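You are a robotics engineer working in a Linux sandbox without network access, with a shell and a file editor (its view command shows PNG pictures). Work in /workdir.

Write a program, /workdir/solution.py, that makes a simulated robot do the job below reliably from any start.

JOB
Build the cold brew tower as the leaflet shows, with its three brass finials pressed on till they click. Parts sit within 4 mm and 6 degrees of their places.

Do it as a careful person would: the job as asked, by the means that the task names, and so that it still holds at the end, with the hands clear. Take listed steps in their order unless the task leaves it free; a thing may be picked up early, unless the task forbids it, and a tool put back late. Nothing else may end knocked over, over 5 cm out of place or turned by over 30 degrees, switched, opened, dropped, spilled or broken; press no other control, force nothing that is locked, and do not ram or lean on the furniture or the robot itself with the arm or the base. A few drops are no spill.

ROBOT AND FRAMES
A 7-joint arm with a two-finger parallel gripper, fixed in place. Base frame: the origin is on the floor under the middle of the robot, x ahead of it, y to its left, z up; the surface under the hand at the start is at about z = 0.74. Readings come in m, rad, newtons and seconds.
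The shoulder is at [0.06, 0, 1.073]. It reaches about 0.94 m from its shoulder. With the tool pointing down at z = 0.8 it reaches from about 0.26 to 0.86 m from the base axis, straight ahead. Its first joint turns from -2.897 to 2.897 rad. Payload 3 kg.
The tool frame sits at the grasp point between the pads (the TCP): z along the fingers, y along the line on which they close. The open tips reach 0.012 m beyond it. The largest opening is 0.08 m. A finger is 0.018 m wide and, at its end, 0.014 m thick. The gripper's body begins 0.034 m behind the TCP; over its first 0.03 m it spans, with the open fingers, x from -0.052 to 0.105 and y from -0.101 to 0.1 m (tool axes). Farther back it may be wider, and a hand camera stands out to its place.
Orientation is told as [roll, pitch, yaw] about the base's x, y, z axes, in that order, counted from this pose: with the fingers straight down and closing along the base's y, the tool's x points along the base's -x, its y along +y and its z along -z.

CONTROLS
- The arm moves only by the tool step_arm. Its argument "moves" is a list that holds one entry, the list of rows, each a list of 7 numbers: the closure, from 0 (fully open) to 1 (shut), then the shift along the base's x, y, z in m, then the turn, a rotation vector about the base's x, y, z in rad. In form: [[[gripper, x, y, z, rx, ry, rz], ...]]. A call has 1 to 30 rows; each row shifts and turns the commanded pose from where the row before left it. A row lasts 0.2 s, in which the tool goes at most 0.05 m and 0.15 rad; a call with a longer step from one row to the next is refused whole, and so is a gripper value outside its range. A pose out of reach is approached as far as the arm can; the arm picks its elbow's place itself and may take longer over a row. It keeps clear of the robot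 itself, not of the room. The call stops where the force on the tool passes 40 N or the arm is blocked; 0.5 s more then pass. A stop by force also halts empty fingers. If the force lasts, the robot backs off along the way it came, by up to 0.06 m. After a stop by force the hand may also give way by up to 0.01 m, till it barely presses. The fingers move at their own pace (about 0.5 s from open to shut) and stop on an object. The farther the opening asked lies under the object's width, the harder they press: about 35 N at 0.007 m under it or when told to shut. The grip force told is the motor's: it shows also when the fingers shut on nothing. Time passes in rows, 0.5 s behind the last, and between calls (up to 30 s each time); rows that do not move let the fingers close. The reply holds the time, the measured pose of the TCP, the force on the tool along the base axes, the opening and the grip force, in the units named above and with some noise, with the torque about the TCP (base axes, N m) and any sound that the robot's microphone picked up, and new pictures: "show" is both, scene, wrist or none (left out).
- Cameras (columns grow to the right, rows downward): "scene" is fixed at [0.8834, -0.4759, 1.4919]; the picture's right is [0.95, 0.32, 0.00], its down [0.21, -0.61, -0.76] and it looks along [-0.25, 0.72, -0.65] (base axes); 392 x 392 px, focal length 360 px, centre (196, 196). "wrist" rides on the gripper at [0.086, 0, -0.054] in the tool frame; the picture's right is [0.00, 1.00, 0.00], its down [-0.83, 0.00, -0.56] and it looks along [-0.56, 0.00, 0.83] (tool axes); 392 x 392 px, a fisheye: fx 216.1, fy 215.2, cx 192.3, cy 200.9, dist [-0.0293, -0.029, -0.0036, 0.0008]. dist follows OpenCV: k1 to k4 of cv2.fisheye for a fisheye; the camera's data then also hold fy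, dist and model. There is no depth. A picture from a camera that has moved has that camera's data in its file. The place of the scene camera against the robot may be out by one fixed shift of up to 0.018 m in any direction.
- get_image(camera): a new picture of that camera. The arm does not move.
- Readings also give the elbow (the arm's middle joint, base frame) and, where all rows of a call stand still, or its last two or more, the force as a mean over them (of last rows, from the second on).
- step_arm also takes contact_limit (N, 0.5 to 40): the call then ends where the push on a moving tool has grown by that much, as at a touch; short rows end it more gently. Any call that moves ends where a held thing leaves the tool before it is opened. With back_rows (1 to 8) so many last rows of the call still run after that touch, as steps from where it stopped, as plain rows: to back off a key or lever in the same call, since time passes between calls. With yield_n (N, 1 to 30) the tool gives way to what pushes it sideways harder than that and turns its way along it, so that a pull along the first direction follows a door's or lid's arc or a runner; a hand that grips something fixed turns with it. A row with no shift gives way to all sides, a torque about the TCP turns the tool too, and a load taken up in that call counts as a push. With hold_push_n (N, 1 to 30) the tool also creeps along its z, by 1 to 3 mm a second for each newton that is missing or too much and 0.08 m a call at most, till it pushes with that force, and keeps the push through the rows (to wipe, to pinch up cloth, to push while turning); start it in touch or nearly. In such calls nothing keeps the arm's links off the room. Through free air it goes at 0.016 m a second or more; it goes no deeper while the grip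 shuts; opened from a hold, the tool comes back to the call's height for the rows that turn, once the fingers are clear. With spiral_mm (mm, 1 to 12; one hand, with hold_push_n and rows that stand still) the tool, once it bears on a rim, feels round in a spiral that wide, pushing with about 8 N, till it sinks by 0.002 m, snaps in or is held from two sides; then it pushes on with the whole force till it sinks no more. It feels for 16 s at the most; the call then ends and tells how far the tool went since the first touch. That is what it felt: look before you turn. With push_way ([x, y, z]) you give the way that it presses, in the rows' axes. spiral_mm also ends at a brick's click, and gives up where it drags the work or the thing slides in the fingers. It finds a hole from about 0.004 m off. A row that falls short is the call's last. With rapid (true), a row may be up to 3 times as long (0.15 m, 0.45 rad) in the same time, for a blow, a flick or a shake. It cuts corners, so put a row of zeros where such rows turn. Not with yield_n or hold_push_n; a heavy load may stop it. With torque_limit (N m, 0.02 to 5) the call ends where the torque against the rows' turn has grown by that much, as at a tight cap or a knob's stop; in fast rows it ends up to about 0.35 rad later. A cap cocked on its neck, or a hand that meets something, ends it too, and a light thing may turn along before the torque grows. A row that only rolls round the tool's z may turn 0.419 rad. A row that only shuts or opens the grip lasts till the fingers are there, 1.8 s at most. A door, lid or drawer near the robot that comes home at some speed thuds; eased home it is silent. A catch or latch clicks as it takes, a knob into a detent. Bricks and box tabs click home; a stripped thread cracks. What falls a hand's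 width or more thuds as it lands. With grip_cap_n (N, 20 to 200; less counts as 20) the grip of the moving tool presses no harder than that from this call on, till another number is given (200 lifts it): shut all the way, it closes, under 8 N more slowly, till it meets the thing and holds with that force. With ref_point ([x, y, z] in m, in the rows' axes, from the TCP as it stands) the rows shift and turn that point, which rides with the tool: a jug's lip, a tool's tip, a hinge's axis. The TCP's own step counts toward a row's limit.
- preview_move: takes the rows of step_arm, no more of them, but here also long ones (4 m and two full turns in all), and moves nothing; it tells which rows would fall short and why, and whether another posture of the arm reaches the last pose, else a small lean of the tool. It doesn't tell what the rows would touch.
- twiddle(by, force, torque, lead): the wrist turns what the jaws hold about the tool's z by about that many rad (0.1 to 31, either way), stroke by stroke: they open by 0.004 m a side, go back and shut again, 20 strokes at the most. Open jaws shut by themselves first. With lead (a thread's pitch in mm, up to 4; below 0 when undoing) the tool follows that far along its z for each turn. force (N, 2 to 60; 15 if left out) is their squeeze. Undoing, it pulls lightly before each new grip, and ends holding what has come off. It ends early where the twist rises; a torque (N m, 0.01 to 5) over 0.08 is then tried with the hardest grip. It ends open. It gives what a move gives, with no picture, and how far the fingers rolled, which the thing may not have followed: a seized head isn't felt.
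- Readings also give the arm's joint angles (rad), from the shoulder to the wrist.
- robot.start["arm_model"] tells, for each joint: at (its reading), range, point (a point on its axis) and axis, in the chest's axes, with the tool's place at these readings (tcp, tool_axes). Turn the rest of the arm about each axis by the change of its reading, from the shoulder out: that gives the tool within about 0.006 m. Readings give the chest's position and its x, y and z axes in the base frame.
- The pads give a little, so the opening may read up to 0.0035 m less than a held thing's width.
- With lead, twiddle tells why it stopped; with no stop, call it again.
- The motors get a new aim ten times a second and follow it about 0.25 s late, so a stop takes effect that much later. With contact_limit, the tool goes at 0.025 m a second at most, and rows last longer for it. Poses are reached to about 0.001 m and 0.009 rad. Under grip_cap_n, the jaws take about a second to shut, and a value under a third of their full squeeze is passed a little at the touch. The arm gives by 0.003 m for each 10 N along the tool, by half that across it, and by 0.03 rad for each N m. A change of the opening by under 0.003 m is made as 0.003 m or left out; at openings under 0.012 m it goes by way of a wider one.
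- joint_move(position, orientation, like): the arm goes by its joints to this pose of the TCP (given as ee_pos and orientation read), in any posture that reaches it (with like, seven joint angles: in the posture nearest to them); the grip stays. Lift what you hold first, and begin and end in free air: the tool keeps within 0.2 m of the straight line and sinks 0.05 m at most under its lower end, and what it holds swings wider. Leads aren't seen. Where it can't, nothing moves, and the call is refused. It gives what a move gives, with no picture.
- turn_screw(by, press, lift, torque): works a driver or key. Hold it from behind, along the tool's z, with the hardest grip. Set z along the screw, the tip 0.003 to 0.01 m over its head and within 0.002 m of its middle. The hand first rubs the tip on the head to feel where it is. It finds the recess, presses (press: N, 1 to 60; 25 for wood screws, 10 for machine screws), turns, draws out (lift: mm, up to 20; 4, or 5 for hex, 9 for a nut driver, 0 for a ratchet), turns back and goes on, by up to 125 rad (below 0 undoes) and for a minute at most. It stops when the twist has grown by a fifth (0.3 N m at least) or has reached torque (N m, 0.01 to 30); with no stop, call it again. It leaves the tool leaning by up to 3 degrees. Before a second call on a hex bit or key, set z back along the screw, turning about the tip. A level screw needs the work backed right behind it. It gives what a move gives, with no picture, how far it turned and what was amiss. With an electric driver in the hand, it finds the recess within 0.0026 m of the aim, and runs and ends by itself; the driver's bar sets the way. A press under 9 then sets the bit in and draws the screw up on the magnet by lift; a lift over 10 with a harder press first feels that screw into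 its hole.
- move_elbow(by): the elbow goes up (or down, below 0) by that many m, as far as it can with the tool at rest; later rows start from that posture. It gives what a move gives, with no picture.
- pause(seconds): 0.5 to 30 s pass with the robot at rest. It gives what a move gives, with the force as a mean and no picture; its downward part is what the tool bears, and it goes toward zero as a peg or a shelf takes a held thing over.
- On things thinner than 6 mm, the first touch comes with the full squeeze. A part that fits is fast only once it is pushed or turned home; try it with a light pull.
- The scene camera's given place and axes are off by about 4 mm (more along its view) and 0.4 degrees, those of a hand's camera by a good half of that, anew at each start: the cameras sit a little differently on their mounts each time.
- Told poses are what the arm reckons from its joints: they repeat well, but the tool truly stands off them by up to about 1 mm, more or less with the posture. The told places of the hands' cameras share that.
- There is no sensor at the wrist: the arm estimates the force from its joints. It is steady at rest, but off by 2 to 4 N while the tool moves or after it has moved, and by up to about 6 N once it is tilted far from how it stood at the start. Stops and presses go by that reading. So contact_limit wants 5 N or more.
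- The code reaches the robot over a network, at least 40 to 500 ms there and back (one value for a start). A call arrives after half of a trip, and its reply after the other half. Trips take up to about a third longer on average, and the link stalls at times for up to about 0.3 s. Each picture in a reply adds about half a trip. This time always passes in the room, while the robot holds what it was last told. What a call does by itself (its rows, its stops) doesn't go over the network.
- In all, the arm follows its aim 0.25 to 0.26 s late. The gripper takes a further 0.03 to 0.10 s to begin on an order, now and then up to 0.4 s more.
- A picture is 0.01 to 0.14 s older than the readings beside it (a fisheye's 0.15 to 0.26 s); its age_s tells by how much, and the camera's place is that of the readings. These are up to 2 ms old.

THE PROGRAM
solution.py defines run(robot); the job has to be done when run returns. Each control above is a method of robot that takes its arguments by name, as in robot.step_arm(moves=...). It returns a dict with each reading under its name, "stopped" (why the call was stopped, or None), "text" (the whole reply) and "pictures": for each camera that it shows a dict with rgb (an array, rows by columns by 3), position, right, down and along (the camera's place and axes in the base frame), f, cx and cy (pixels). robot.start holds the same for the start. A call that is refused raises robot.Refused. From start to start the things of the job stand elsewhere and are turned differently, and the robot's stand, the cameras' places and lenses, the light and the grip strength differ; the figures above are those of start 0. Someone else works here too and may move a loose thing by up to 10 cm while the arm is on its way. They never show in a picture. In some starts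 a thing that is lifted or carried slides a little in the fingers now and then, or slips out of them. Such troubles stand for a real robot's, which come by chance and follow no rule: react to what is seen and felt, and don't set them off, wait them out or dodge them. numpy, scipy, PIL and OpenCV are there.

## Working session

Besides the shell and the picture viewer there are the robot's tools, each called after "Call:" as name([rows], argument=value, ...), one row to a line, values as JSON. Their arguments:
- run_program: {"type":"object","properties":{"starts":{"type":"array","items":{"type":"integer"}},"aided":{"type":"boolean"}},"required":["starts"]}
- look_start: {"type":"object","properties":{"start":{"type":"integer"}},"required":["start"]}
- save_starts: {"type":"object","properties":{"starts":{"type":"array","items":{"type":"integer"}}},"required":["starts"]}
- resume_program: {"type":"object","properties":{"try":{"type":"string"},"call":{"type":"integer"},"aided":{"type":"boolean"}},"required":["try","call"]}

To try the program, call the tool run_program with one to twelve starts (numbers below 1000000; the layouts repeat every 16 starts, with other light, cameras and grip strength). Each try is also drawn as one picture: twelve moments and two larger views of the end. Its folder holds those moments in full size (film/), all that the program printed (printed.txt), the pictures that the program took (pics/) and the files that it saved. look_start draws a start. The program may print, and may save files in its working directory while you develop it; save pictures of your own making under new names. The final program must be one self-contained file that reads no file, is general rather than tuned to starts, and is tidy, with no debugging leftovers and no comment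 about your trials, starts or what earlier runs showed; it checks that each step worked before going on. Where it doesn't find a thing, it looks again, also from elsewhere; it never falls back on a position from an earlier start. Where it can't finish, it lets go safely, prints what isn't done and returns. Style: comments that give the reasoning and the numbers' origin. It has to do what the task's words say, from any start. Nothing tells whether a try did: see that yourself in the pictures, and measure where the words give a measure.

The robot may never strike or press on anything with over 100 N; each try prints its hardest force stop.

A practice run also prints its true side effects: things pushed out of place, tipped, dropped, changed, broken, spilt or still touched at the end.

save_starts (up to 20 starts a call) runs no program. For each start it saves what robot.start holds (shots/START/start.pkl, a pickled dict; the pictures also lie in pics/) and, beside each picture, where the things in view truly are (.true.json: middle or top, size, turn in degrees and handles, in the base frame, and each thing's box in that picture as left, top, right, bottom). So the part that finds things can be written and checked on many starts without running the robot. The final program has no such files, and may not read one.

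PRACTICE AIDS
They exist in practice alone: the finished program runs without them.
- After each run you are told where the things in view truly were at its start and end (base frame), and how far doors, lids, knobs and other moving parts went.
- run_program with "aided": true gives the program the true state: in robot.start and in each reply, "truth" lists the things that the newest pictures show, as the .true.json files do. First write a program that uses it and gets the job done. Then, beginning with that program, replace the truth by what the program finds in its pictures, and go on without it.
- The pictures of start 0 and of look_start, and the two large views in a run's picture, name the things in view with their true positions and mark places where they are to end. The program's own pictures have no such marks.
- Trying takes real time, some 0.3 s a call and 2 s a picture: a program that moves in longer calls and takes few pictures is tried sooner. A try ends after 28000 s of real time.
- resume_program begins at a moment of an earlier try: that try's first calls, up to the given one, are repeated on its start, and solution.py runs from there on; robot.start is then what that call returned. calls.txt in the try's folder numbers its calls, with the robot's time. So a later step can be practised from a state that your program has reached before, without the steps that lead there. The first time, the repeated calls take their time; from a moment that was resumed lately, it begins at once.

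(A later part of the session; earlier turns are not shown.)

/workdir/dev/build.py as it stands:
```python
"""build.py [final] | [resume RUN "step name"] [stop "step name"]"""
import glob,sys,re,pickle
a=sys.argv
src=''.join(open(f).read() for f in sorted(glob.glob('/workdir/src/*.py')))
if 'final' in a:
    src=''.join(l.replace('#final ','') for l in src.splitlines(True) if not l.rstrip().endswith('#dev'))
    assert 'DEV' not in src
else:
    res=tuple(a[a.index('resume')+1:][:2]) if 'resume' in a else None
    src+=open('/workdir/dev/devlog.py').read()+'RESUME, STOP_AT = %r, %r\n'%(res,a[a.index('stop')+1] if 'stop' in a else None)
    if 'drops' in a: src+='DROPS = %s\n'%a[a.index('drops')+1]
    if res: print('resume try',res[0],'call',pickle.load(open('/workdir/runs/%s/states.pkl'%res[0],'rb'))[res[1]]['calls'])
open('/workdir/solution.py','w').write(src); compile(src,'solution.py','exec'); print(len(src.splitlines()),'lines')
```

Call:
run_program(starts=[154,155,156,157,158,159,160,161,162,163,164,165])

```text
start 154: the program ran to its end; ended at 1036 s after 511 calls; force stops 0; side effects: none; picture: runs/052_start154/film.png
truly, at the start (base frame, m): round tower base middle [0.522, 0.32, 0.753], turned -43.0 degrees; long walnut post middle [0.556, 0.676, 0.829], turned -69.0 degrees; short beech post middle [0.519, 0.635, 0.825], turned -69.0 degrees; long walnut post middle [0.574, 0.629, 0.829], turned -69.0 degrees; short beech post middle [0.537, 0.588, 0.825], turned -69.0 degrees; long walnut post middle [0.592, 0.583, 0.829], turned -69.0 degrees; short beech post middle [0.555, 0.541, 0.825], turned -69.0 degrees; three-armed shelf middle [0.346, 0.423, 0.746], turned -36.0 degrees; three-armed shelf middle [0.127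, 0.53, 0.746], turned 123.0 degrees; cork coaster middle [0.557, -0.054, 0.748], turned -173.0 degrees; straight glass carafe middle [0.639, 0.185, 0.776], turned -37.0 degrees; white drip lid middle [0.368, 0.144, 0.748], turned -76.0 degrees; short grounds glass middle [0.479, 0.131, 0.768], turned -115.0 degrees; stemmed steel filter middle [0.638, -0.008, 0.78], turned 34.0 degrees; red shower lid middle [0.767, 0.222, 0.748], turned -113.0 degrees; tall water glass middle [0.688, 0.075, 0.777], turned 141.0 degrees
truly, at the end (base frame, m): round tower base middle [0.522, 0.32, 0.753], turned -43.0 degrees; long walnut post middle [0.456, 0.335, 0.831], turned -82.0 degrees; short beech post middle [0.541, 0.255, 0.959], turned -105.0 degrees; long walnut post middle [0.569, 0.369, 0.831], turned -93.0 degrees; short beech post middle [0.456, 0.336, 0.959], turned -79.0 degrees; long walnut post middle [0.541, 0.255, 0.831], turned -109.0 degrees; short beech post middle [0.569, 0.37, 0.959], turned -101.0 degrees; three-armed shelf middle [0.533, 0.332, 0.892], turned -43.0 degrees; three-armed shelf middle [0.505, 0.324, 1.004], turned 77.0 degrees; cork coaster middle [0.521, 0.32, 0.77], turned -119.0 degrees; straight glass carafe middle [0.521, 0.319, 0.81], turned 74.0 degrees; white drip lid middle [0.521, 0.319, 0.848], turned -53.0 degrees; short grounds glass middle [0.521, 0.32, 0.906], turned -98.0 degrees; stemmed steel filter middle [0.521, 0.32, 0.923], turned 70.0 degrees; red shower lid middle [0.521, 0.32, 0.936], turned -96.0 degrees; tall water glass middle [0.522, 0.32, 1.027], turned 169.0 degrees
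The tower is built.
built 21 clicks 3

start 155: the program ran to its end; ended at 1430 s after 562 calls; force stops 0; side effects: none; picture: runs/052_start155/film.png
truly, at the start (base frame, m): round tower base middle [0.574, 0.276, 0.753], turned -49.0 degrees; long walnut post middle [0.453, 0.641, 0.829], turned -52.0 degrees; short beech post middle [0.429, 0.59, 0.825], turned -52.0 degrees; long walnut post middle [0.484, 0.601, 0.829], turned -52.0 degrees; short beech post middle [0.46, 0.551, 0.825], turned -52.0 degrees; long walnut post middle [0.515, 0.562, 0.829], turned -52.0 degrees; short beech post middle [0.491, 0.511, 0.825], turned -52.0 degrees; three-armed shelf middle [0.629, 0.68, 0.746], turned -10.0 degrees; three-armed shelf middle [0.315, 0.435, 0.746], turned 129.0 degrees; cork coaster middle [0.721, -0.061, 0.748], turned -39.0 degrees; straight glass carafe middle [0.944, -0.031, 0.776], turned 25.0 degrees; white drip lid middle [0.775, -0.155, 0.748], turned -121.0 degrees; short grounds glass middle [0.848, 0.105, 0.768], turned -135.0 degrees; stemmed steel filter middle [0.782, 0.039, 0.78], turned -86.0 degrees; red shower lid middle [0.864, -0.127, 0.748], turned 165.0 degrees; tall water glass middle [0.767, 0.192, 0.777], turned 106.0 degrees
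truly, at the end (base frame, m): round tower base middle [0.574, 0.276, 0.753], turned -49.0 degrees; long walnut post middle [0.587, 0.209, 0.831], turned -119.0 degrees; short beech post middle [0.627, 0.321, 0.959], turned -80.0 degrees; long walnut post middle [0.626, 0.32, 0.831], turned -107.0 degrees; short beech post middle [0.587, 0.209, 0.959], turned -114.0 degrees; long walnut post middle [0.51, 0.298, 0.831], turned -69.0 degrees; short beech post middle [0.51, 0.298, 0.959], turned -68.0 degrees; three-armed shelf middle [0.578, 0.259, 1.004], turned -169.0 degrees; three-armed shelf middle [0.558, 0.282, 0.892], turned 70.0 degrees; cork coaster middle [0.575, 0.276, 0.77], turned 8.0 degrees; straight glass carafe middle [0.575, 0.275, 0.81], turned 160.0 degrees; short grounds glass middle [0.575, 0.276, 0.906], turned -115.0 degrees; stemmed steel filter middle [0.575, 0.275, 0.923], turned -60.0 degrees; red shower lid middle [0.575, 0.276, 0.936], turned -158.0 degrees; tall water glass middle [0.575, 0.276, 1.027], turned 159.0 degrees; brass valve needle middle [0.576, 0.276, 1.047], turned -149.0 degrees
  218   !! peck needle, set aside 7.7893
  224   !! peck needle, set aside 7.5075
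 1343 SLID needle hand [0.471 0.013 0.533] [32, 32, 33, 28, 24]
 1356 SLID needle hand [-0.471  0.21  -0.533] [19, 19, 17, 12, 8]
The tower is built.
built 21 clicks 3

start 156: the program ran to its end; ended at 1033 s after 489 calls; force stops 0; side effects: none; picture: runs/052_start156/film.png
truly, at the start (base frame, m): round tower base middle [0.524, 0.312, 0.753], turned -48.0 degrees; long walnut post middle [0.498, 0.722, 0.829], turned -50.0 degrees; short beech post middle [0.476, 0.671, 0.825], turned -50.0 degrees; long walnut post middle [0.531, 0.684, 0.829], turned -50.0 degrees; short beech post middle [0.508, 0.633, 0.825], turned -50.0 degrees; long walnut post middle [0.563, 0.646, 0.829], turned -50.0 degrees; short beech post middle [0.54, 0.594, 0.825], turned -50.0 degrees; three-armed shelf middle [0.423, 0.53, 0.746], turned 147.0 degrees; three-armed shelf middle [0.245, 0.454, 0.746], turned -145.0 degrees; cork coaster middle [0.438, 0.118, 0.748], turned -53.0 degrees; straight glass carafe middle [0.578, 0.15, 0.776], turned -52.0 degrees; white drip lid middle [0.37, 0.24, 0.748], turned 165.0 degrees; short grounds glass middle [0.725, -0.139, 0.768], turned 60.0 degrees; stemmed steel filter middle [0.698, 0.246, 0.78], turned 72.0 degrees; red shower lid middle [0.738, 0.006, 0.748], turned 63.0 degrees; tall water glass middle [0.558, 0.0, 0.777], turned 48.0 degrees
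truly, at the end (base frame, m): round tower base middle [0.524, 0.312, 0.753], turned -48.0 degrees; long walnut post middle [0.46, 0.333, 0.831], turned -69.0 degrees; short beech post middle [0.46, 0.333, 0.959], turned -68.0 degrees; long walnut post middle [0.574, 0.358, 0.831], turned -101.0 degrees; short beech post middle [0.538, 0.245, 0.959], turned -108.0 degrees; long walnut post middle [0.538, 0.245, 0.831], turned -104.0 degrees; short beech post middle [0.575, 0.358, 0.959], turned -76.0 degrees; three-armed shelf middle [0.528, 0.295, 1.004], turned -168.0 degrees; three-armed shelf middle [0.528, 0.295, 0.892], turned -168.0 degrees; cork coaster middle [0.525, 0.313, 0.77], turned -27.0 degrees; straight glass carafe middle [0.525, 0.312, 0.81], turned -4.0 degrees; white drip lid middle [0.525, 0.313, 0.848], turned 170.0 degrees; short grounds glass middle [0.524, 0.312, 0.906], turned 105.0 degrees; stemmed steel filter middle [0.524, 0.312, 0.923], turned 85.0 degrees; red shower lid middle [0.525, 0.313, 0.936], turned 96.0 degrees; tall water glass middle [0.524, 0.312, 1.027], turned 82.0 degrees
  292 SLID coaster hand [-0.678  0.382  0.439] [44, 45, 41, 53]
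  592 SLID beech post hand [0.158 0.579 0.911] [9, 9, 9, 6]
The tower is built.
built 21 clicks 3

start 157: the program ran to its end; ended at 1042 s after 484 calls; force stops 0; side effects: none; picture: runs/052_start157/film.png
truly, at the start (base frame, m): round tower base middle [0.509, 0.281, 0.753], turned -41.0 degrees; long walnut post middle [0.506, 0.693, 0.829], turned -49.0 degrees; short beech post middle [0.484, 0.641, 0.825], turned -49.0 degrees; long walnut post middle [0.538, 0.655, 0.829], turned -49.0 degrees; short beech post middle [0.517, 0.603, 0.825], turned -49.0 degrees; long walnut post middle [0.571, 0.617, 0.829], turned -49.0 degrees; short beech post middle [0.549, 0.565, 0.825], turned -49.0 degrees; three-armed shelf middle [0.336, 0.412, 0.746], turned -35.0 degrees; three-armed shelf middle [0.16, 0.514, 0.746], turned 148.0 degrees; cork coaster middle [0.732, 0.258, 0.748], turned 172.0 degrees; straight glass carafe middle [0.618, 0.147, 0.776], turned -170.0 degrees; white drip lid middle [0.78, 0.182, 0.748], turned 24.0 degrees; short grounds glass middle [0.658, 0.352, 0.768], turned 54.0 degrees; stemmed steel filter middle [0.739, -0.037, 0.78], turned 104.0 degrees; red shower lid middle [0.675, 0.018, 0.748], turned -5.0 degrees; tall water glass middle [0.67, 0.494, 0.777], turned 11.0 degrees
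truly, at the end (base frame, m): round tower base middle [0.509, 0.281, 0.753], turned -41.0 degrees; long walnut post middle [0.441, 0.294, 0.831], turned -68.0 degrees; short beech post middle [0.553, 0.332, 0.959], turned -82.0 degrees; long walnut post middle [0.553, 0.332, 0.831], turned -99.0 degrees; short beech post middle [0.53, 0.217, 0.959], turned -108.0 degrees; long walnut post middle [0.53, 0.217, 0.831], turned -104.0 degrees; short beech post middle [0.442, 0.294, 0.959], turned -61.0 degrees; three-armed shelf middle [0.52, 0.294, 0.892], turned -41.0 degrees; three-armed shelf middle [0.492, 0.284, 1.004], turned 79.0 degrees; cork coaster middle [0.509, 0.28, 0.77], turned -140.0 degrees; straight glass carafe middle [0.51, 0.28, 0.81], turned -54.0 degrees; short grounds glass middle [0.508, 0.28, 0.906], turned 45.0 degrees; stemmed steel filter middle [0.508, 0.28, 0.923], turned 138.0 degrees; red shower lid middle [0.508, 0.281, 0.936], turned 25.0 degrees; tall water glass middle [0.508, 0.281, 1.027], turned 24.0 degrees; brass valve needle middle [0.508, 0.281, 1.047], turned -64.0 degrees
white lid: no room for a grip on the white lid
  751 SLID shelf hand [-1.089  0.139  0.064] [96, 96, 92, 98]
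The tower is built.
built 21 clicks 3

start 158: the program ran to its end; ended at 1222 s after 477 calls; force stops 0; side effects: none; picture: runs/052_start158/film.png
truly, at the start (base frame, m): round tower base middle [0.485, 0.369, 0.753], turned -46.0 degrees; long walnut post middle [0.41, 0.713, 0.829], turned -57.0 degrees; short beech post middle [0.381, 0.665, 0.825], turned -57.0 degrees; long walnut post middle [0.437, 0.67, 0.829], turned -57.0 degrees; short beech post middle [0.408, 0.622, 0.825], turned -57.0 degrees; long walnut post middle [0.464, 0.628, 0.829], turned -57.0 degrees; short beech post middle [0.435, 0.58, 0.825], turned -57.0 degrees; three-armed shelf middle [0.321, 0.513, 0.746], turned -134.0 degrees; three-armed shelf middle [0.195, 0.732, 0.746], turned 39.0 degrees; cork coaster middle [0.493, 0.148, 0.748], turned 60.0 degrees; straight glass carafe middle [0.576, 0.219, 0.776], turned 113.0 degrees; white drip lid middle [0.677, -0.048, 0.748], turned 84.0 degrees; short grounds glass middle [0.733, 0.425, 0.768], turned 154.0 degrees; stemmed steel filter middle [0.66, 0.078, 0.78], turned 11.0 degrees; red shower lid middle [0.773, 0.206, 0.748], turned 164.0 degrees; tall water glass middle [0.628, 0.47, 0.777], turned 140.0 degrees
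truly, at the end (base frame, m): round tower base middle [0.485, 0.369, 0.753], turned -46.0 degrees; long walnut post middle [0.42, 0.387, 0.831], turned -74.0 degrees; short beech post middle [0.42, 0.388, 0.959], turned -74.0 degrees; long walnut post middle [0.501, 0.303, 0.831], turned -103.0 degrees; short beech post middle [0.535, 0.416, 0.959], turned -97.0 degrees; long walnut post middle [0.535, 0.416, 0.831], turned -73.0 degrees; short beech post middle [0.501, 0.303, 0.959], turned -100.0 degrees; three-armed shelf middle [0.498, 0.38, 0.892], turned -46.0 degrees; three-armed shelf middle [0.498, 0.381, 1.004], turned -46.0 degrees; cork coaster middle [0.485, 0.369, 0.77], turned 87.0 degrees; straight glass carafe middle [0.486, 0.369, 0.81], turned 145.0 degrees; short grounds glass middle [0.486, 0.369, 0.906], turned 142.0 degrees; stemmed steel filter middle [0.486, 0.368, 0.923], turned 44.0 degrees; red shower lid middle [0.486, 0.368, 0.936], turned -162.0 degrees; tall water glass middle [0.485, 0.369, 1.027], turned 141.0 degrees; brass valve needle middle [0.485, 0.369, 1.047], turned -70.0 degrees
The tower is built.
built 21 clicks 3

start 159: the program ran to its end; ended at 1325 s after 529 calls; force stops 0; side effects: none; picture: runs/052_start159/film.png
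truly, at the start (base frame, m): round tower base middle [0.438, 0.368, 0.753], turned -45.0 degrees; long walnut post middle [0.413, 0.789, 0.829], turned -79.0 degrees; short beech post middle [0.369, 0.755, 0.825], turned -79.0 degrees; long walnut post middle [0.423, 0.74, 0.829], turned -79.0 degrees; short beech post middle [0.378, 0.706, 0.825], turned -79.0 degrees; long walnut post middle [0.432, 0.691, 0.829], turned -79.0 degrees; short beech post middle [0.388, 0.657, 0.825], turned -79.0 degrees; three-armed shelf middle [0.195, 0.401, 0.746], turned -58.0 degrees; three-armed shelf middle [0.108, 0.684, 0.746], turned 11.0 degrees; cork coaster middle [0.59, 0.011, 0.748], turned -46.0 degrees; straight glass carafe middle [0.56, 0.468, 0.776], turned -23.0 degrees; white drip lid middle [0.751, 0.291, 0.748], turned -126.0 degrees; short grounds glass middle [0.602, 0.131, 0.768], turned 50.0 degrees; stemmed steel filter middle [0.675, 0.319, 0.78], turned -37.0 degrees; red shower lid middle [0.752, 0.096, 0.748], turned -62.0 degrees; tall water glass middle [0.8, 0.206, 0.777], turned 69.0 degrees
truly, at the end (base frame, m): round tower base middle [0.414, 0.321, 0.753], turned -46.0 degrees; long walnut post middle [0.348, 0.339, 0.831], turned -75.0 degrees; short beech post middle [0.348, 0.339, 0.959], turned -97.0 degrees; long walnut post middle [0.463, 0.368, 0.831], turned -100.0 degrees; short beech post middle [0.463, 0.368, 0.959], turned -103.0 degrees; long walnut post middle [0.43, 0.255, 0.831], turned -107.0 degrees; short beech post middle [0.431, 0.254, 0.959], turned -108.0 degrees; three-armed shelf middle [0.426, 0.332, 0.892], turned -46.0 degrees; three-armed shelf middle [0.426, 0.333, 1.004], turned -46.0 degrees; cork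 coaster middle [0.414, 0.321, 0.77], turned -32.0 degrees; straight glass carafe middle [0.414, 0.321, 0.81], turned -20.0 degrees; white drip lid middle [0.413, 0.32, 0.848], turned -24.0 degrees; short grounds glass middle [0.413, 0.32, 0.906], turned 78.0 degrees; stemmed steel filter middle [0.413, 0.319, 0.923], turned -23.0 degrees; red shower lid middle [0.413, 0.319, 0.936], turned -28.0 degrees; tall water glass middle [0.414, 0.321, 1.027], turned 96.0 degrees
calibration: the base did not stay where it was seen
The tower is built.
built 21 clicks 3

start 160: the program ran to its end; ended at 1225 s after 519 calls; force stops 0; side effects: none; picture: runs/052_start160/film.png
truly, at the start (base frame, m): round tower base middle [0.605, 0.228, 0.753], turned -60.0 degrees; long walnut post middle [0.5, 0.581, 0.829], turned -7.0 degrees; short beech post middle [0.518, 0.528, 0.825], turned -7.0 degrees; long walnut post middle [0.55, 0.574, 0.829], turned -7.0 degrees; short beech post middle [0.568, 0.522, 0.825], turned -7.0 degrees; long walnut post middle [0.599, 0.568, 0.829], turned -7.0 degrees; short beech post middle [0.617, 0.515, 0.825], turned -7.0 degrees; three-armed shelf middle [0.415, 0.35, 0.746], turned -26.0 degrees; three-armed shelf middle [0.219, 0.493, 0.746], turned 26.0 degrees; cork coaster middle [0.483, 0.075, 0.748], turned 148.0 degrees; straight glass carafe middle [0.815, 0.062, 0.776], turned 33.0 degrees; white drip lid middle [0.61, -0.087, 0.748], turned 27.0 degrees; short grounds glass middle [0.697, -0.054, 0.768], turned -24.0 degrees; stemmed steel filter middle [0.941, 0.036, 0.78], turned -149.0 degrees; red shower lid middle [0.75, 0.127, 0.748], turned 10.0 degrees; tall water glass middle [0.815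, -0.056, 0.777], turned 59.0 degrees
truly, at the end (base frame, m): round tower base middle [0.605, 0.228, 0.753], turned -60.0 degrees; long walnut post middle [0.546, 0.261, 0.831], turned -32.0 degrees; short beech post middle [0.546, 0.261, 0.959], turned -28.0 degrees; long walnut post middle [0.664, 0.263, 0.831], turned -13.0 degrees; short beech post middle [0.664, 0.263, 0.959], turned -20.0 degrees; long walnut post middle [0.605, 0.16, 0.831], turned -18.0 degrees; short beech post middle [0.605, 0.16, 0.959], turned -23.0 degrees; three-armed shelf middle [0.62, 0.236, 0.892], turned -60.0 degrees; three-armed shelf middle [0.62, 0.237, 1.004], turned -60.0 degrees; cork coaster middle [0.604, 0.228, 0.77], turned 170.0 degrees; straight glass carafe middle [0.604, 0.228, 0.81], turned 31.0 degrees; short grounds glass middle [0.605, 0.228, 0.906], turned 3.0 degrees; stemmed steel filter middle [0.605, 0.227, 0.923], turned -78.0 degrees; red shower lid middle [0.605, 0.228, 0.936], turned 43.0 degrees; tall water glass middle [0.605, 0.228, 1.027], turned 86.0 degrees; brass valve needle middle [0.605, 0.227, 1.047], turned -29.0 degrees
  191 SLID blue lid hand [ 0.12  -0.399  0.31 ] [46, 46, 47, 52]
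  300 SLID walnut post hand [-0.051 -0.124 -0.766] [12, 13, 15, 9]
The tower is built.
built 21 clicks 3

start 161: the program ran to its end; ended at 1303 s after 539 calls; force stops 0; side effects: none; picture: runs/052_start161/film.png
truly, at the start (base frame, m): round tower base middle [0.545, 0.288, 0.753], turned -135.0 degrees; long walnut post middle [0.368, 0.665, 0.829], turned -7.0 degrees; short beech post middle [0.387, 0.612, 0.825], turned -7.0 degrees; long walnut post middle [0.418, 0.659, 0.829], turned -7.0 degrees; short beech post middle [0.436, 0.606, 0.825], turned -7.0 degrees; long walnut post middle [0.467, 0.652, 0.829], turned -7.0 degrees; short beech post middle [0.486, 0.6, 0.825], turned -7.0 degrees; three-armed shelf middle [0.308, 0.355, 0.746], turned -22.0 degrees; three-armed shelf middle [0.127, 0.516, 0.746], turned 93.0 degrees; cork coaster middle [0.42, 0.11, 0.748], turned -54.0 degrees; straight glass carafe middle [0.437, 0.204, 0.776], turned -40.0 degrees; white drip lid middle [0.739, -0.136, 0.748], turned -124.0 degrees; short grounds glass middle [0.536, 0.046, 0.768], turned 60.0 degrees; stemmed steel filter middle [0.787, 0.171, 0.78], turned 58.0 degrees; red shower lid middle [0.682, 0.018, 0.748], turned -52.0 degrees; tall water glass middle [0.706, 0.409, 0.777], turned -105.0 degrees
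truly, at the end (base frame, m): round tower base middle [0.546, 0.288, 0.753], turned -135.0 degrees; long walnut post middle [0.48, 0.27, 0.831], turned -39.0 degrees; short beech post middle [0.48, 0.27, 0.959], turned -36.0 degrees; long walnut post middle [0.564, 0.353, 0.831], turned -3.0 degrees; short beech post middle [0.564, 0.353, 0.959], turned -10.0 degrees; long walnut post middle [0.593, 0.239, 0.831], turned -11.0 degrees; short beech post middle [0.593, 0.239, 0.959], turned -18.0 degrees; three-armed shelf middle [0.529, 0.284, 0.892], turned 105.0 degrees; three-armed shelf middle [0.551, 0.304, 1.004], turned -16.0 degrees; cork coaster middle [0.545, 0.288, 0.77], turned 76.0 degrees; straight glass carafe middle [0.545, 0.288, 0.81], turned 8.0 degrees; white drip lid middle [0.545, 0.288, 0.848], turned -36.0 degrees; short grounds glass middle [0.546, 0.287, 0.906], turned 86.0 degrees; stemmed steel filter middle [0.546, 0.287, 0.923], turned 76.0 degrees; red shower lid middle [0.547, 0.288, 0.936], turned -23.0 degrees; tall water glass middle [0.545, 0.287, 1.027], turned -116.0 degrees
   56   !! outline water glass [0.706 0.409 0.741] 0.5
  442 SLID coaster hand [-1.61   0.033 -0.488] [46, 46, 45, 70]
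  968 SLID shelf hand [-1.349  0.668  0.113] [99, 99, 95, 103]
The tower is built.
built 21 clicks 3

start 162: the program ran to its end; ended at 1211 s after 520 calls; force stops 0; side effects: none; picture: runs/052_start162/film.png
truly, at the start (base frame, m): round tower base middle [0.519, 0.288, 0.753], turned -54.0 degrees; long walnut post middle [0.538, 0.714, 0.829], turned -63.0 degrees; short beech post middle [0.505, 0.67, 0.825], turned -63.0 degrees; long walnut post middle [0.56, 0.67, 0.829], turned -63.0 degrees; short beech post middle [0.527, 0.625, 0.825], turned -63.0 degrees; long walnut post middle [0.583, 0.625, 0.829], turned -63.0 degrees; short beech post middle [0.55, 0.58, 0.825], turned -63.0 degrees; three-armed shelf middle [0.34, 0.452, 0.746], turned -51.0 degrees; three-armed shelf middle [0.153, 0.63, 0.746], turned 90.0 degrees; cork coaster middle [0.617, 0.089, 0.748], turned -31.0 degrees; straight glass carafe middle [0.743, 0.229, 0.776], turned 93.0 degrees; white drip lid middle [0.725, -0.008, 0.748], turned -163.0 degrees; short grounds glass middle [0.536, 0.045, 0.768], turned -50.0 degrees; stemmed steel filter middle [0.591, -0.047, 0.78], turned -123.0 degrees; red shower lid middle [0.442, 0.095, 0.748], turned -20.0 degrees; tall water glass middle [0.887, 0.202, 0.777], turned -87.0 degrees
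truly, at the end (base frame, m): round tower base middle [0.456, 0.319, 0.753], turned -54.0 degrees; long walnut post middle [0.393, 0.347, 0.831], turned -73.0 degrees; short beech post middle [0.394, 0.347, 0.959], turned -74.0 degrees; long walnut post middle [0.511, 0.359, 0.831], turned -98.0 degrees; short beech post middle [0.511, 0.359, 0.959], turned -98.0 degrees; long walnut post middle [0.462, 0.252, 0.831], turned -101.0 degrees; short beech post middle [0.462, 0.252, 0.959], turned -101.0 degrees; three-armed shelf middle [0.47, 0.33, 0.892], turned -54.0 degrees; three-armed shelf middle [0.44, 0.326, 1.004], turned 66.0 degrees; cork coaster middle [0.456, 0.32, 0.77], turned 18.0 degrees; straight glass carafe middle [0.456, 0.319, 0.81], turned 82.0 degrees; short grounds glass middle [0.457, 0.321, 0.906], turned -17.0 degrees; stemmed steel filter middle [0.458, 0.321, 0.923], turned -80.0 degrees; red shower lid middle [0.457, 0.321, 0.936], turned 5.0 degrees; tall water glass middle [0.455, 0.319, 1.027], turned -111.0 degrees; brass valve needle middle [0.455, 0.319, 1.047], turned -71.0 degrees
   54   !! outline water glass [0.887 0.202 0.74 ] 0.52
calibration: the base did not stay where it was seen
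  981 SLID finial hand [ 0.24   0.658 -1.241] [3, 3, 3, -2]
 1037 SLID finial hand [ 0.754  0.501 -2.418] [2, 2, 5, 2]
The tower is built.
built 21 clicks 3

start 163: the program ran to its end; ended at 1105 s after 470 calls; force stops 0; side effects: none; picture: runs/052_start163/film.png
truly, at the start (base frame, m): round tower base middle [0.574, 0.424, 0.753], turned 51.0 degrees; long walnut post middle [0.34, 0.65, 0.829], turned -23.0 degrees; short beech post middle [0.343, 0.595, 0.825], turned -23.0 degrees; long walnut post middle [0.386, 0.631, 0.829], turned -23.0 degrees; short beech post middle [0.389, 0.575, 0.825], turned -23.0 degrees; long walnut post middle [0.432, 0.611, 0.829], turned -23.0 degrees; short beech post middle [0.435, 0.555, 0.825], turned -23.0 degrees; three-armed shelf middle [0.31, 0.388, 0.746], turned 49.0 degrees; three-armed shelf middle [0.127, 0.513, 0.746], turned -13.0 degrees; cork coaster middle [0.651, -0.117, 0.748], turned -78.0 degrees; straight glass carafe middle [0.665, 0.001, 0.776], turned -168.0 degrees; white drip lid middle [0.537, 0.036, 0.748], turned -150.0 degrees; short grounds glass middle [0.686, 0.092, 0.768], turned -45.0 degrees; stemmed steel filter middle [0.61, 0.116, 0.78], turned 12.0 degrees; red shower lid middle [0.355, 0.202, 0.748], turned -132.0 degrees; tall water glass middle [0.729, 0.168, 0.777], turned 69.0 degrees
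truly, at the end (base frame, m): round tower base middle [0.575, 0.424, 0.753], turned 51.0 degrees; long walnut post middle [0.522, 0.466, 0.831], turned -44.0 degrees; short beech post middle [0.521, 0.467, 0.959], turned -42.0 degrees; long walnut post middle [0.638, 0.448, 0.831], turned 2.0 degrees; short beech post middle [0.638, 0.448, 0.959], turned -6.0 degrees; long walnut post middle [0.564, 0.356, 0.831], turned -6.0 degrees; short beech post middle [0.564, 0.356, 0.959], turned -3.0 degrees; three-armed shelf middle [0.562, 0.435, 0.892], turned 51.0 degrees; three-armed shelf middle [0.59, 0.43, 1.004], turned -69.0 degrees; cork coaster middle [0.574, 0.424, 0.77], turned -14.0 degrees; straight glass carafe middle [0.574, 0.424, 0.81], turned -145.0 degrees; white drip lid middle [0.573, 0.424, 0.848], turned -131.0 degrees; short grounds glass middle [0.575, 0.424, 0.906], turned -23.0 degrees; stemmed steel filter middle [0.574, 0.424, 0.923], turned 40.0 degrees; red shower lid middle [0.575, 0.424, 0.936], turned -128.0 degrees; tall water glass middle [0.575, 0.423, 1.027], turned 94.0 degrees
  779 SLID shelf hand [-1.473 -0.294 -0.252] [69, 71, 55, 79]
The tower is built.
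built 21 clicks 3

start 164: the program ran to its end; ended at 1106 s after 498 calls; force stops 0; side effects: none; picture: runs/052_start164/film.png
truly, at the start (base frame, m): round tower base middle [0.47, 0.373, 0.753], turned -131.0 degrees; long walnut post middle [0.366, 0.75, 0.829], turned -13.0 degrees; short beech post middle [0.379, 0.696, 0.825], turned -13.0 degrees; long walnut post middle [0.415, 0.739, 0.829], turned -13.0 degrees; short beech post middle [0.427, 0.684, 0.825], turned -13.0 degrees; long walnut post middle [0.463, 0.727, 0.829], turned -13.0 degrees; short beech post middle [0.476, 0.673, 0.825], turned -13.0 degrees; three-armed shelf middle [0.272, 0.495, 0.746], turned -2.0 degrees; three-armed shelf middle [0.133, 0.664, 0.746], turned 77.0 degrees; cork coaster middle [0.661, 0.091, 0.748], turned 8.0 degrees; straight glass carafe middle [0.608, 0.513, 0.776], turned -131.0 degrees; white drip lid middle [0.455, 0.059, 0.748], turned 11.0 degrees; short grounds glass middle [0.517, 0.195, 0.768], turned 8.0 degrees; stemmed steel filter middle [0.607, 0.286, 0.78], turned 140.0 degrees; red shower lid middle [0.562, 0.023, 0.748], turned 174.0 degrees; tall water glass middle [0.58, 0.618, 0.777], turned 153.0 degrees
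truly, at the end (base frame, m): round tower base middle [0.529, 0.406, 0.753], turned -129.0 degrees; long walnut post middle [0.582, 0.363, 0.831], turned -17.0 degrees; short beech post middle [0.466, 0.382, 0.959], turned -35.0 degrees; short beech post middle [0.54, 0.474, 0.959], turned 0.0 degrees; long walnut post middle [0.465, 0.381, 0.831], turned -31.0 degrees; short beech post middle [0.582, 0.363, 0.959], turned -7.0 degrees; three-armed shelf middle [0.532, 0.423, 0.892], turned -9.0 degrees; three-armed shelf middle [0.513, 0.4, 1.004], turned 111.0 degrees; cork coaster middle [0.529, 0.407, 0.77], turned 82.0 degrees; straight glass carafe middle [0.53, 0.406, 0.81], turned -111.0 degrees; white drip lid middle [0.53, 0.407, 0.848], turned 85.0 degrees; short grounds glass middle [0.529, 0.406, 0.906], turned 26.0 degrees; stemmed steel filter middle [0.529, 0.406, 0.923], turned 114.0 degrees; red shower lid middle [0.529, 0.406, 0.936], turned -148.0 degrees; tall water glass middle [0.529, 0.407, 1.027], turned -156.0 degrees; brass valve needle middle [0.529, 0.407, 1.047], turned -30.0 degrees
calibration: the base did not stay where it was seen
The tower is built.
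built 21 clicks 3

start 165: the program ran to its end; ended at 1134 s after 518 calls; force stops 0; side effects: none; picture: runs/052_start165/film.png
truly, at the start (base frame, m): round tower base middle [0.368, 0.438, 0.753], turned -45.0 degrees; long walnut post middle [0.265, 0.773, 0.829], turned -25.0 degrees; short beech post middle [0.266, 0.717, 0.825], turned -25.0 degrees; long walnut post middle [0.31, 0.752, 0.829], turned -25.0 degrees; short beech post middle [0.311, 0.696, 0.825], turned -25.0 degrees; long walnut post middle [0.355, 0.73, 0.829], turned -25.0 degrees; short beech post middle [0.356, 0.674, 0.825], turned -25.0 degrees; three-armed shelf middle [0.183, 0.596, 0.746], turned -48.0 degrees; three-armed shelf middle [0.028, 0.785, 0.746], turned 24.0 degrees; cork coaster middle [0.662, 0.22, 0.748], turned -155.0 degrees; straight glass carafe middle [0.434, 0.193, 0.776], turned 148.0 degrees; white drip lid middle [0.469, 0.068, 0.748], turned 34.0 degrees; short grounds glass middle [0.709, 0.088, 0.768], turned -139.0 degrees; stemmed steel filter middle [0.475, 0.356, 0.78], turned 142.0 degrees; red shower lid middle [0.576, 0.122, 0.748], turned -130.0 degrees; tall water glass middle [0.49, 0.534, 0.777], turned 104.0 degrees
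truly, at the end (base frame, m): round tower base middle [0.368, 0.438, 0.753], turned -45.0 degrees; long walnut post middle [0.302, 0.456, 0.831], turned -39.0 degrees; short beech post middle [0.302, 0.456, 0.959], turned -38.0 degrees; long walnut post middle [0.416, 0.486, 0.831], turned -73.0 degrees; short beech post middle [0.385, 0.372, 0.959], turned -116.0 degrees; long walnut post middle [0.385, 0.373, 0.831], turned -95.0 degrees; short beech post middle [0.416, 0.486, 0.959], turned -58.0 degrees; three-armed shelf middle [0.38, 0.451, 0.892], turned -45.0 degrees; three-armed shelf middle [0.351, 0.442, 1.004], turned 75.0 degrees; cork coaster middle [0.368, 0.439, 0.77], turned -127.0 degrees; straight glass carafe middle [0.369, 0.439, 0.81], turned 168.0 degrees; short grounds glass middle [0.368, 0.44, 0.906], turned -91.0 degrees; stemmed steel filter middle [0.368, 0.44, 0.923], turned 77.0 degrees; red shower lid middle [0.368, 0.44, 0.936], turned -64.0 degrees; tall water glass middle [0.368, 0.438, 1.027], turned 108.0 degrees; brass valve needle middle [0.368, 0.438, 1.047], turned -35.0 degrees
  534 SLID grounds glass hand [-0.661 -0.123 28.009] [-1, -1, 111, 113]
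beech post 1: the beech post slipped out of the fingers
The tower is built.
built 21 clicks 3
```

```bash
cd /workdir; grep -n "park\|again\|plan\b\|!!" runs/052_start157/notes.txt | cut -c1-170 | head -24; echo; grep -n -B12 -A10 "peck needle" runs/052_start155/notes.txt | cut -c1-170 | head -50
```

```text
27:  104 plan walnut post r 0.80 twist 0.52 pitch -0.17 lower 0.00
43:  152 plan walnut post r 0.81 twist 0.52 pitch -0.17 lower 0.00
56:  195 plan walnut post r 0.83 twist 0.00 pitch -0.17 lower 0.00
69:  237 plan coaster r 0.72 twist -0.35 pitch 0.00 lower 0.00
87:  283 plan carafe r 0.58 twist -1.39 pitch 0.00 lower 0.00
114:  337 plan white lid r 0.74 twist 0.00 pitch 0.00 lower 0.00
117:  348 again white lid [0.684 0.167 0.748] lean 0.00 sup 0.94
119:  356 again close white lid [0.684 0.167 0.748] lean 0.00 yaw -0.00 sup 0.91
123:  356 === park white lid [ 0.769 -0.159  0.748] 0.0
124:  356 plan white lid r 0.65 twist -0.17 pitch 0.17 lower 0.00
136:  386 plan white lid r 0.73 twist 0.00 pitch 0.00 lower 0.00
154:  430 plan shelf r 0.48 twist -0.01 pitch 0.00 lower 0.00
168:  465 plan grounds glass r 0.70 twist 0.17 pitch 0.17 lower 0.00
183:  500 plan filter r 0.68 twist 0.00 pitch 0.00 lower 0.00
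203:  545 plan red lid r 0.61 twist 0.00 pitch 0.00 lower 0.00
223:  587 plan beech post r 0.76 twist 0.52 pitch 0.00 lower 0.00
242:  633 plan beech post r 0.77 twist 0.17 pitch 0.00 lower 0.00
256:  678 plan beech post r 0.75 twist 0.00 pitch 0.00 lower 0.00
273:  722 plan shelf r 0.54 twist 0.64 pitch 0.00 lower 0.00
288:  762 plan finial r 0.51 twist 0.00 pitch 0.00 lower 0.00
302:  805   !! None {'heard': 'snap'} [ 0.45 -0.06 -0.02  2.22  0.    0.98  0.  ] servo 0.4
305:  807 plan finial r 0.48 twist 0.00 pitch 0.00 lower 0.00
317:  858   !! None {'heard': 'snap'} [ 0.53  0.16  0.06  1.94 -0.01  1.03  0.  ] servo 0.1
320:  860 plan finial r 0.66 twist 0.17 pitch 0.31 lower 0.00

41-  179   free   carafe        sup 0.68 d [-0.5 -0.1  0. ] [-2.  3. -0.]
42-  179 === park needle [0.275 0.676 0.745] 1.5708
43-  179 plan needle r 0.72 twist 1.05 pitch -0.87 lower 0.00
44-  187   locate needle        sup 0.58 d [-1.  -4.  -0.1] [0. 0. 0.]
45-  187   locate shelf         sup 0.85 d [ 0.5  3.4 -0.5] [0. 0. 8.]
46-  190   locate needle        sup 0.73 d [ 0.   0.8 -0.3] [0. 0. 0.]
47-  190   locate shelf         sup 0.84 d [ 0.7  4.  -0.6] [0. 0. 7.]
48-  196 gripped needle 0.0091 38.9 servo 0.4
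49-  196   ref    needle        sup 0.83 d [ 0.8 -0.2 -0.7] [-0.  0.  0.]
50-  214   hand   needle        sup 0.00 d [-0.  -0.6  0. ] [0. 0. 0.] pts [3, 3, -1, -2]
51-  216 down stopped in row 4:  [0.221 0.373 7.789] [-0.1, 0.2, 1.8]
52-  218   hand   needle        sup 0.00 d [-0.  -0.1  0. ] [0. 0. 0.] pts [2, 2, -1, -2]
53:  218   !! peck needle, set aside 7.7893
54-  220   hand   needle        sup 0.00 d [-0. -0.  0.] [0. 0. 0.] pts [2, 2, -1, -2]
55-  222 down stopped in row 4:  [-0.329  0.399  7.507] [-2.6, -0.6, 3.9]
56-  224   hand   needle        sup 0.00 d [0.  0.1 0. ] [0. 0. 0.] pts [2, 2, -1, -2]
57:  224   !! peck needle, set aside 7.5075
58-  226   hand   needle        sup 0.00 d [-0.  -0.1  0. ] [0. 0. 0.] pts [3, 3, -1, -2]
59-  228 down stopped in row 4:  [-1.964  0.434  7.507] [-0.3, -1.9, 0.9]
60-  229   hand   needle        sup 0.00 d [-0.   0.2  0. ] [0. 0. 0.] pts [1, 1, 0, -2]
61-  235   placed needle        sup 0.63 d [ 0.3 -2.2 -0. ] [ 0. -0. -0.]
62-  235   free   needle        sup 0.38 d [-0.  -0.   0.3] [ -6. -22.  -0.]
63-  235 === park blue lid [0.195 0.496 0.748] 0.0
64-  235 plan blue lid r 0.79 twist 0.00 pitch 0.00 lower 0.00
65-  254   locate blue lid      sup 0.75 d [ 1.4  0.1 -0. ] [0. 0. 0.]
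66-  256   locate blue lid      sup 0.77 d [-0.1  0.2 -0.2] [0. 0. 0.]
67-  260 gripped blue lid 0.0569 38.7 servo 0.1
```

```bash
cd /workdir && python3 dev/build.py final && python3 dev/lint.py; md5sum solution.py; grep -n "DEV\|#dev\|open(" solution.py | head; grep -n -i "start [0-9]\|run [0-9]\|trial\|earlier run" solution.py; cp solution.py dev/solution_v10_final.py; grep -n "def risk" -A36 solution.py
```

```text
2377 lines
  no doc __init__
  no doc __init__
  no doc __init__
  no doc __init__
  no doc __init__
2377 lines; over 120: 0 over 130: 0 max 120
efa1a7b11f5e4a1a8a187be700685993  solution.py
1097:    def risk(self, poses, held, cylinders):
1098-        """What a fall of the held part on the way through the poses may cost: more from
1099-        high up, most over other things, and near the table's edge, to which it may
1100-        topple or bounce by a hand's width and half the height of its fall."""
1101-        points = np.array([pose.tcp + pose.axes @ held.middle for pose in poses])
1102-        heights = points[:, 2] - TABLE
1103-        costs = (heights + ramp(distance_to(points, cylinders) - held.shape.radius, 0.015, -0.005)
1104-                 + ramp(self.from_edge(points) / (0.1 + 0.5 * heights), 1, 0) ** 2)
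1105-        return np.linalg.norm(np.diff(points, axis=0), axis=1) @ (costs[1:] + costs[:-1]) / 2
1106-
1107-    def stopover(self, start, goal, held, balls, cylinders):
1108-        """A pose as low as the start, near the goal, by way of which the held part
1109-        runs less risk than on the direct way; None if there is none."""
1110:        def risk_by(*stops):
1111-            try:
1112-                legs = [leg for ends in zip(stops, stops[1:]) for leg in self.route(*ends, balls, cylinders)]
1113-            except Trouble:
1114-                return np.inf
1115-            return self.risk([start, *chain(*legs)], held, cylinders)
1116-
1117-        def at_best(pose):
1118-            high = pose.at_height(max(pose.tcp[2], goal.tcp[2]))
1119-            return self.risk([start, *sweep(start, pose), high, *sweep(high, goal)], held, cylinders)
1120-
1121-        ring = [facing(goal.at_height(start.tcp[2]).tcp + r * way, goal.twist, goal.pitch)
1122-                for r in (0.17, 0.22, 0.28) for way in heading(np.arange(24) * np.pi / 12)]
1123-        hopes = [(at_best(pose), pose) for pose in ring if pose.possible() and apart(pose.tcp, start.tcp) > 0.05]
1124-        best = risk_by(start, goal) - 0.005, None
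1125-        # The true way may have to lead higher, so that the forearm passes the tower.
1126-        for hope, pose in sorted(hopes, key=lambda option: option[0]):
1127-            if hope < best[0] and self.shaft(pose, max(goal.tcp[2] - pose.tcp[2], 0), balls, cylinders) > 0.025:
1128-                best = min(best, (risk_by(start, pose, goal), pose), key=lambda option: option[0])
1129-        return best[1]
1130-
1131-    def route(self, start, goal, balls, cylinders):
1132-        """Legs of poses from start to goal: up, across and down, as low as is
1133-        safe, and bowed toward the robot if the tower is in the way."""
1134-        ends = [(pose, min(self.clearance(pose, balls, cylinders), 0.02)) for pose in (start, goal)]
1135-
1136-        def spare(pose, slack):
1137-            # 25 mm are wanted in passing; near the ends, what the ends allow.
1138-            wanted = min([0.025 + self.caution]
1139-                         + [gap - 0.002 + 0.3 * (apart(pose.tcp, end.tcp) + 0.1 * abs(wrap(pose.yaw - end.yaw)))
1140-                            for end, gap in ends])
1141-            return self.clearance(pose, balls, cylinders, slack) - wanted
1142-
1143-        lowest, best = max(start.tcp[2], goal.tcp[2]), (-np.inf, None)
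1144-        far = apart(start.tcp, goal.tcp) > 0.11
1145-        slacks = SWAY, DRIFT if far or abs(start.twist - goal.twist) > 0.3 else SWAY, SWAY
1146-        if far:
```

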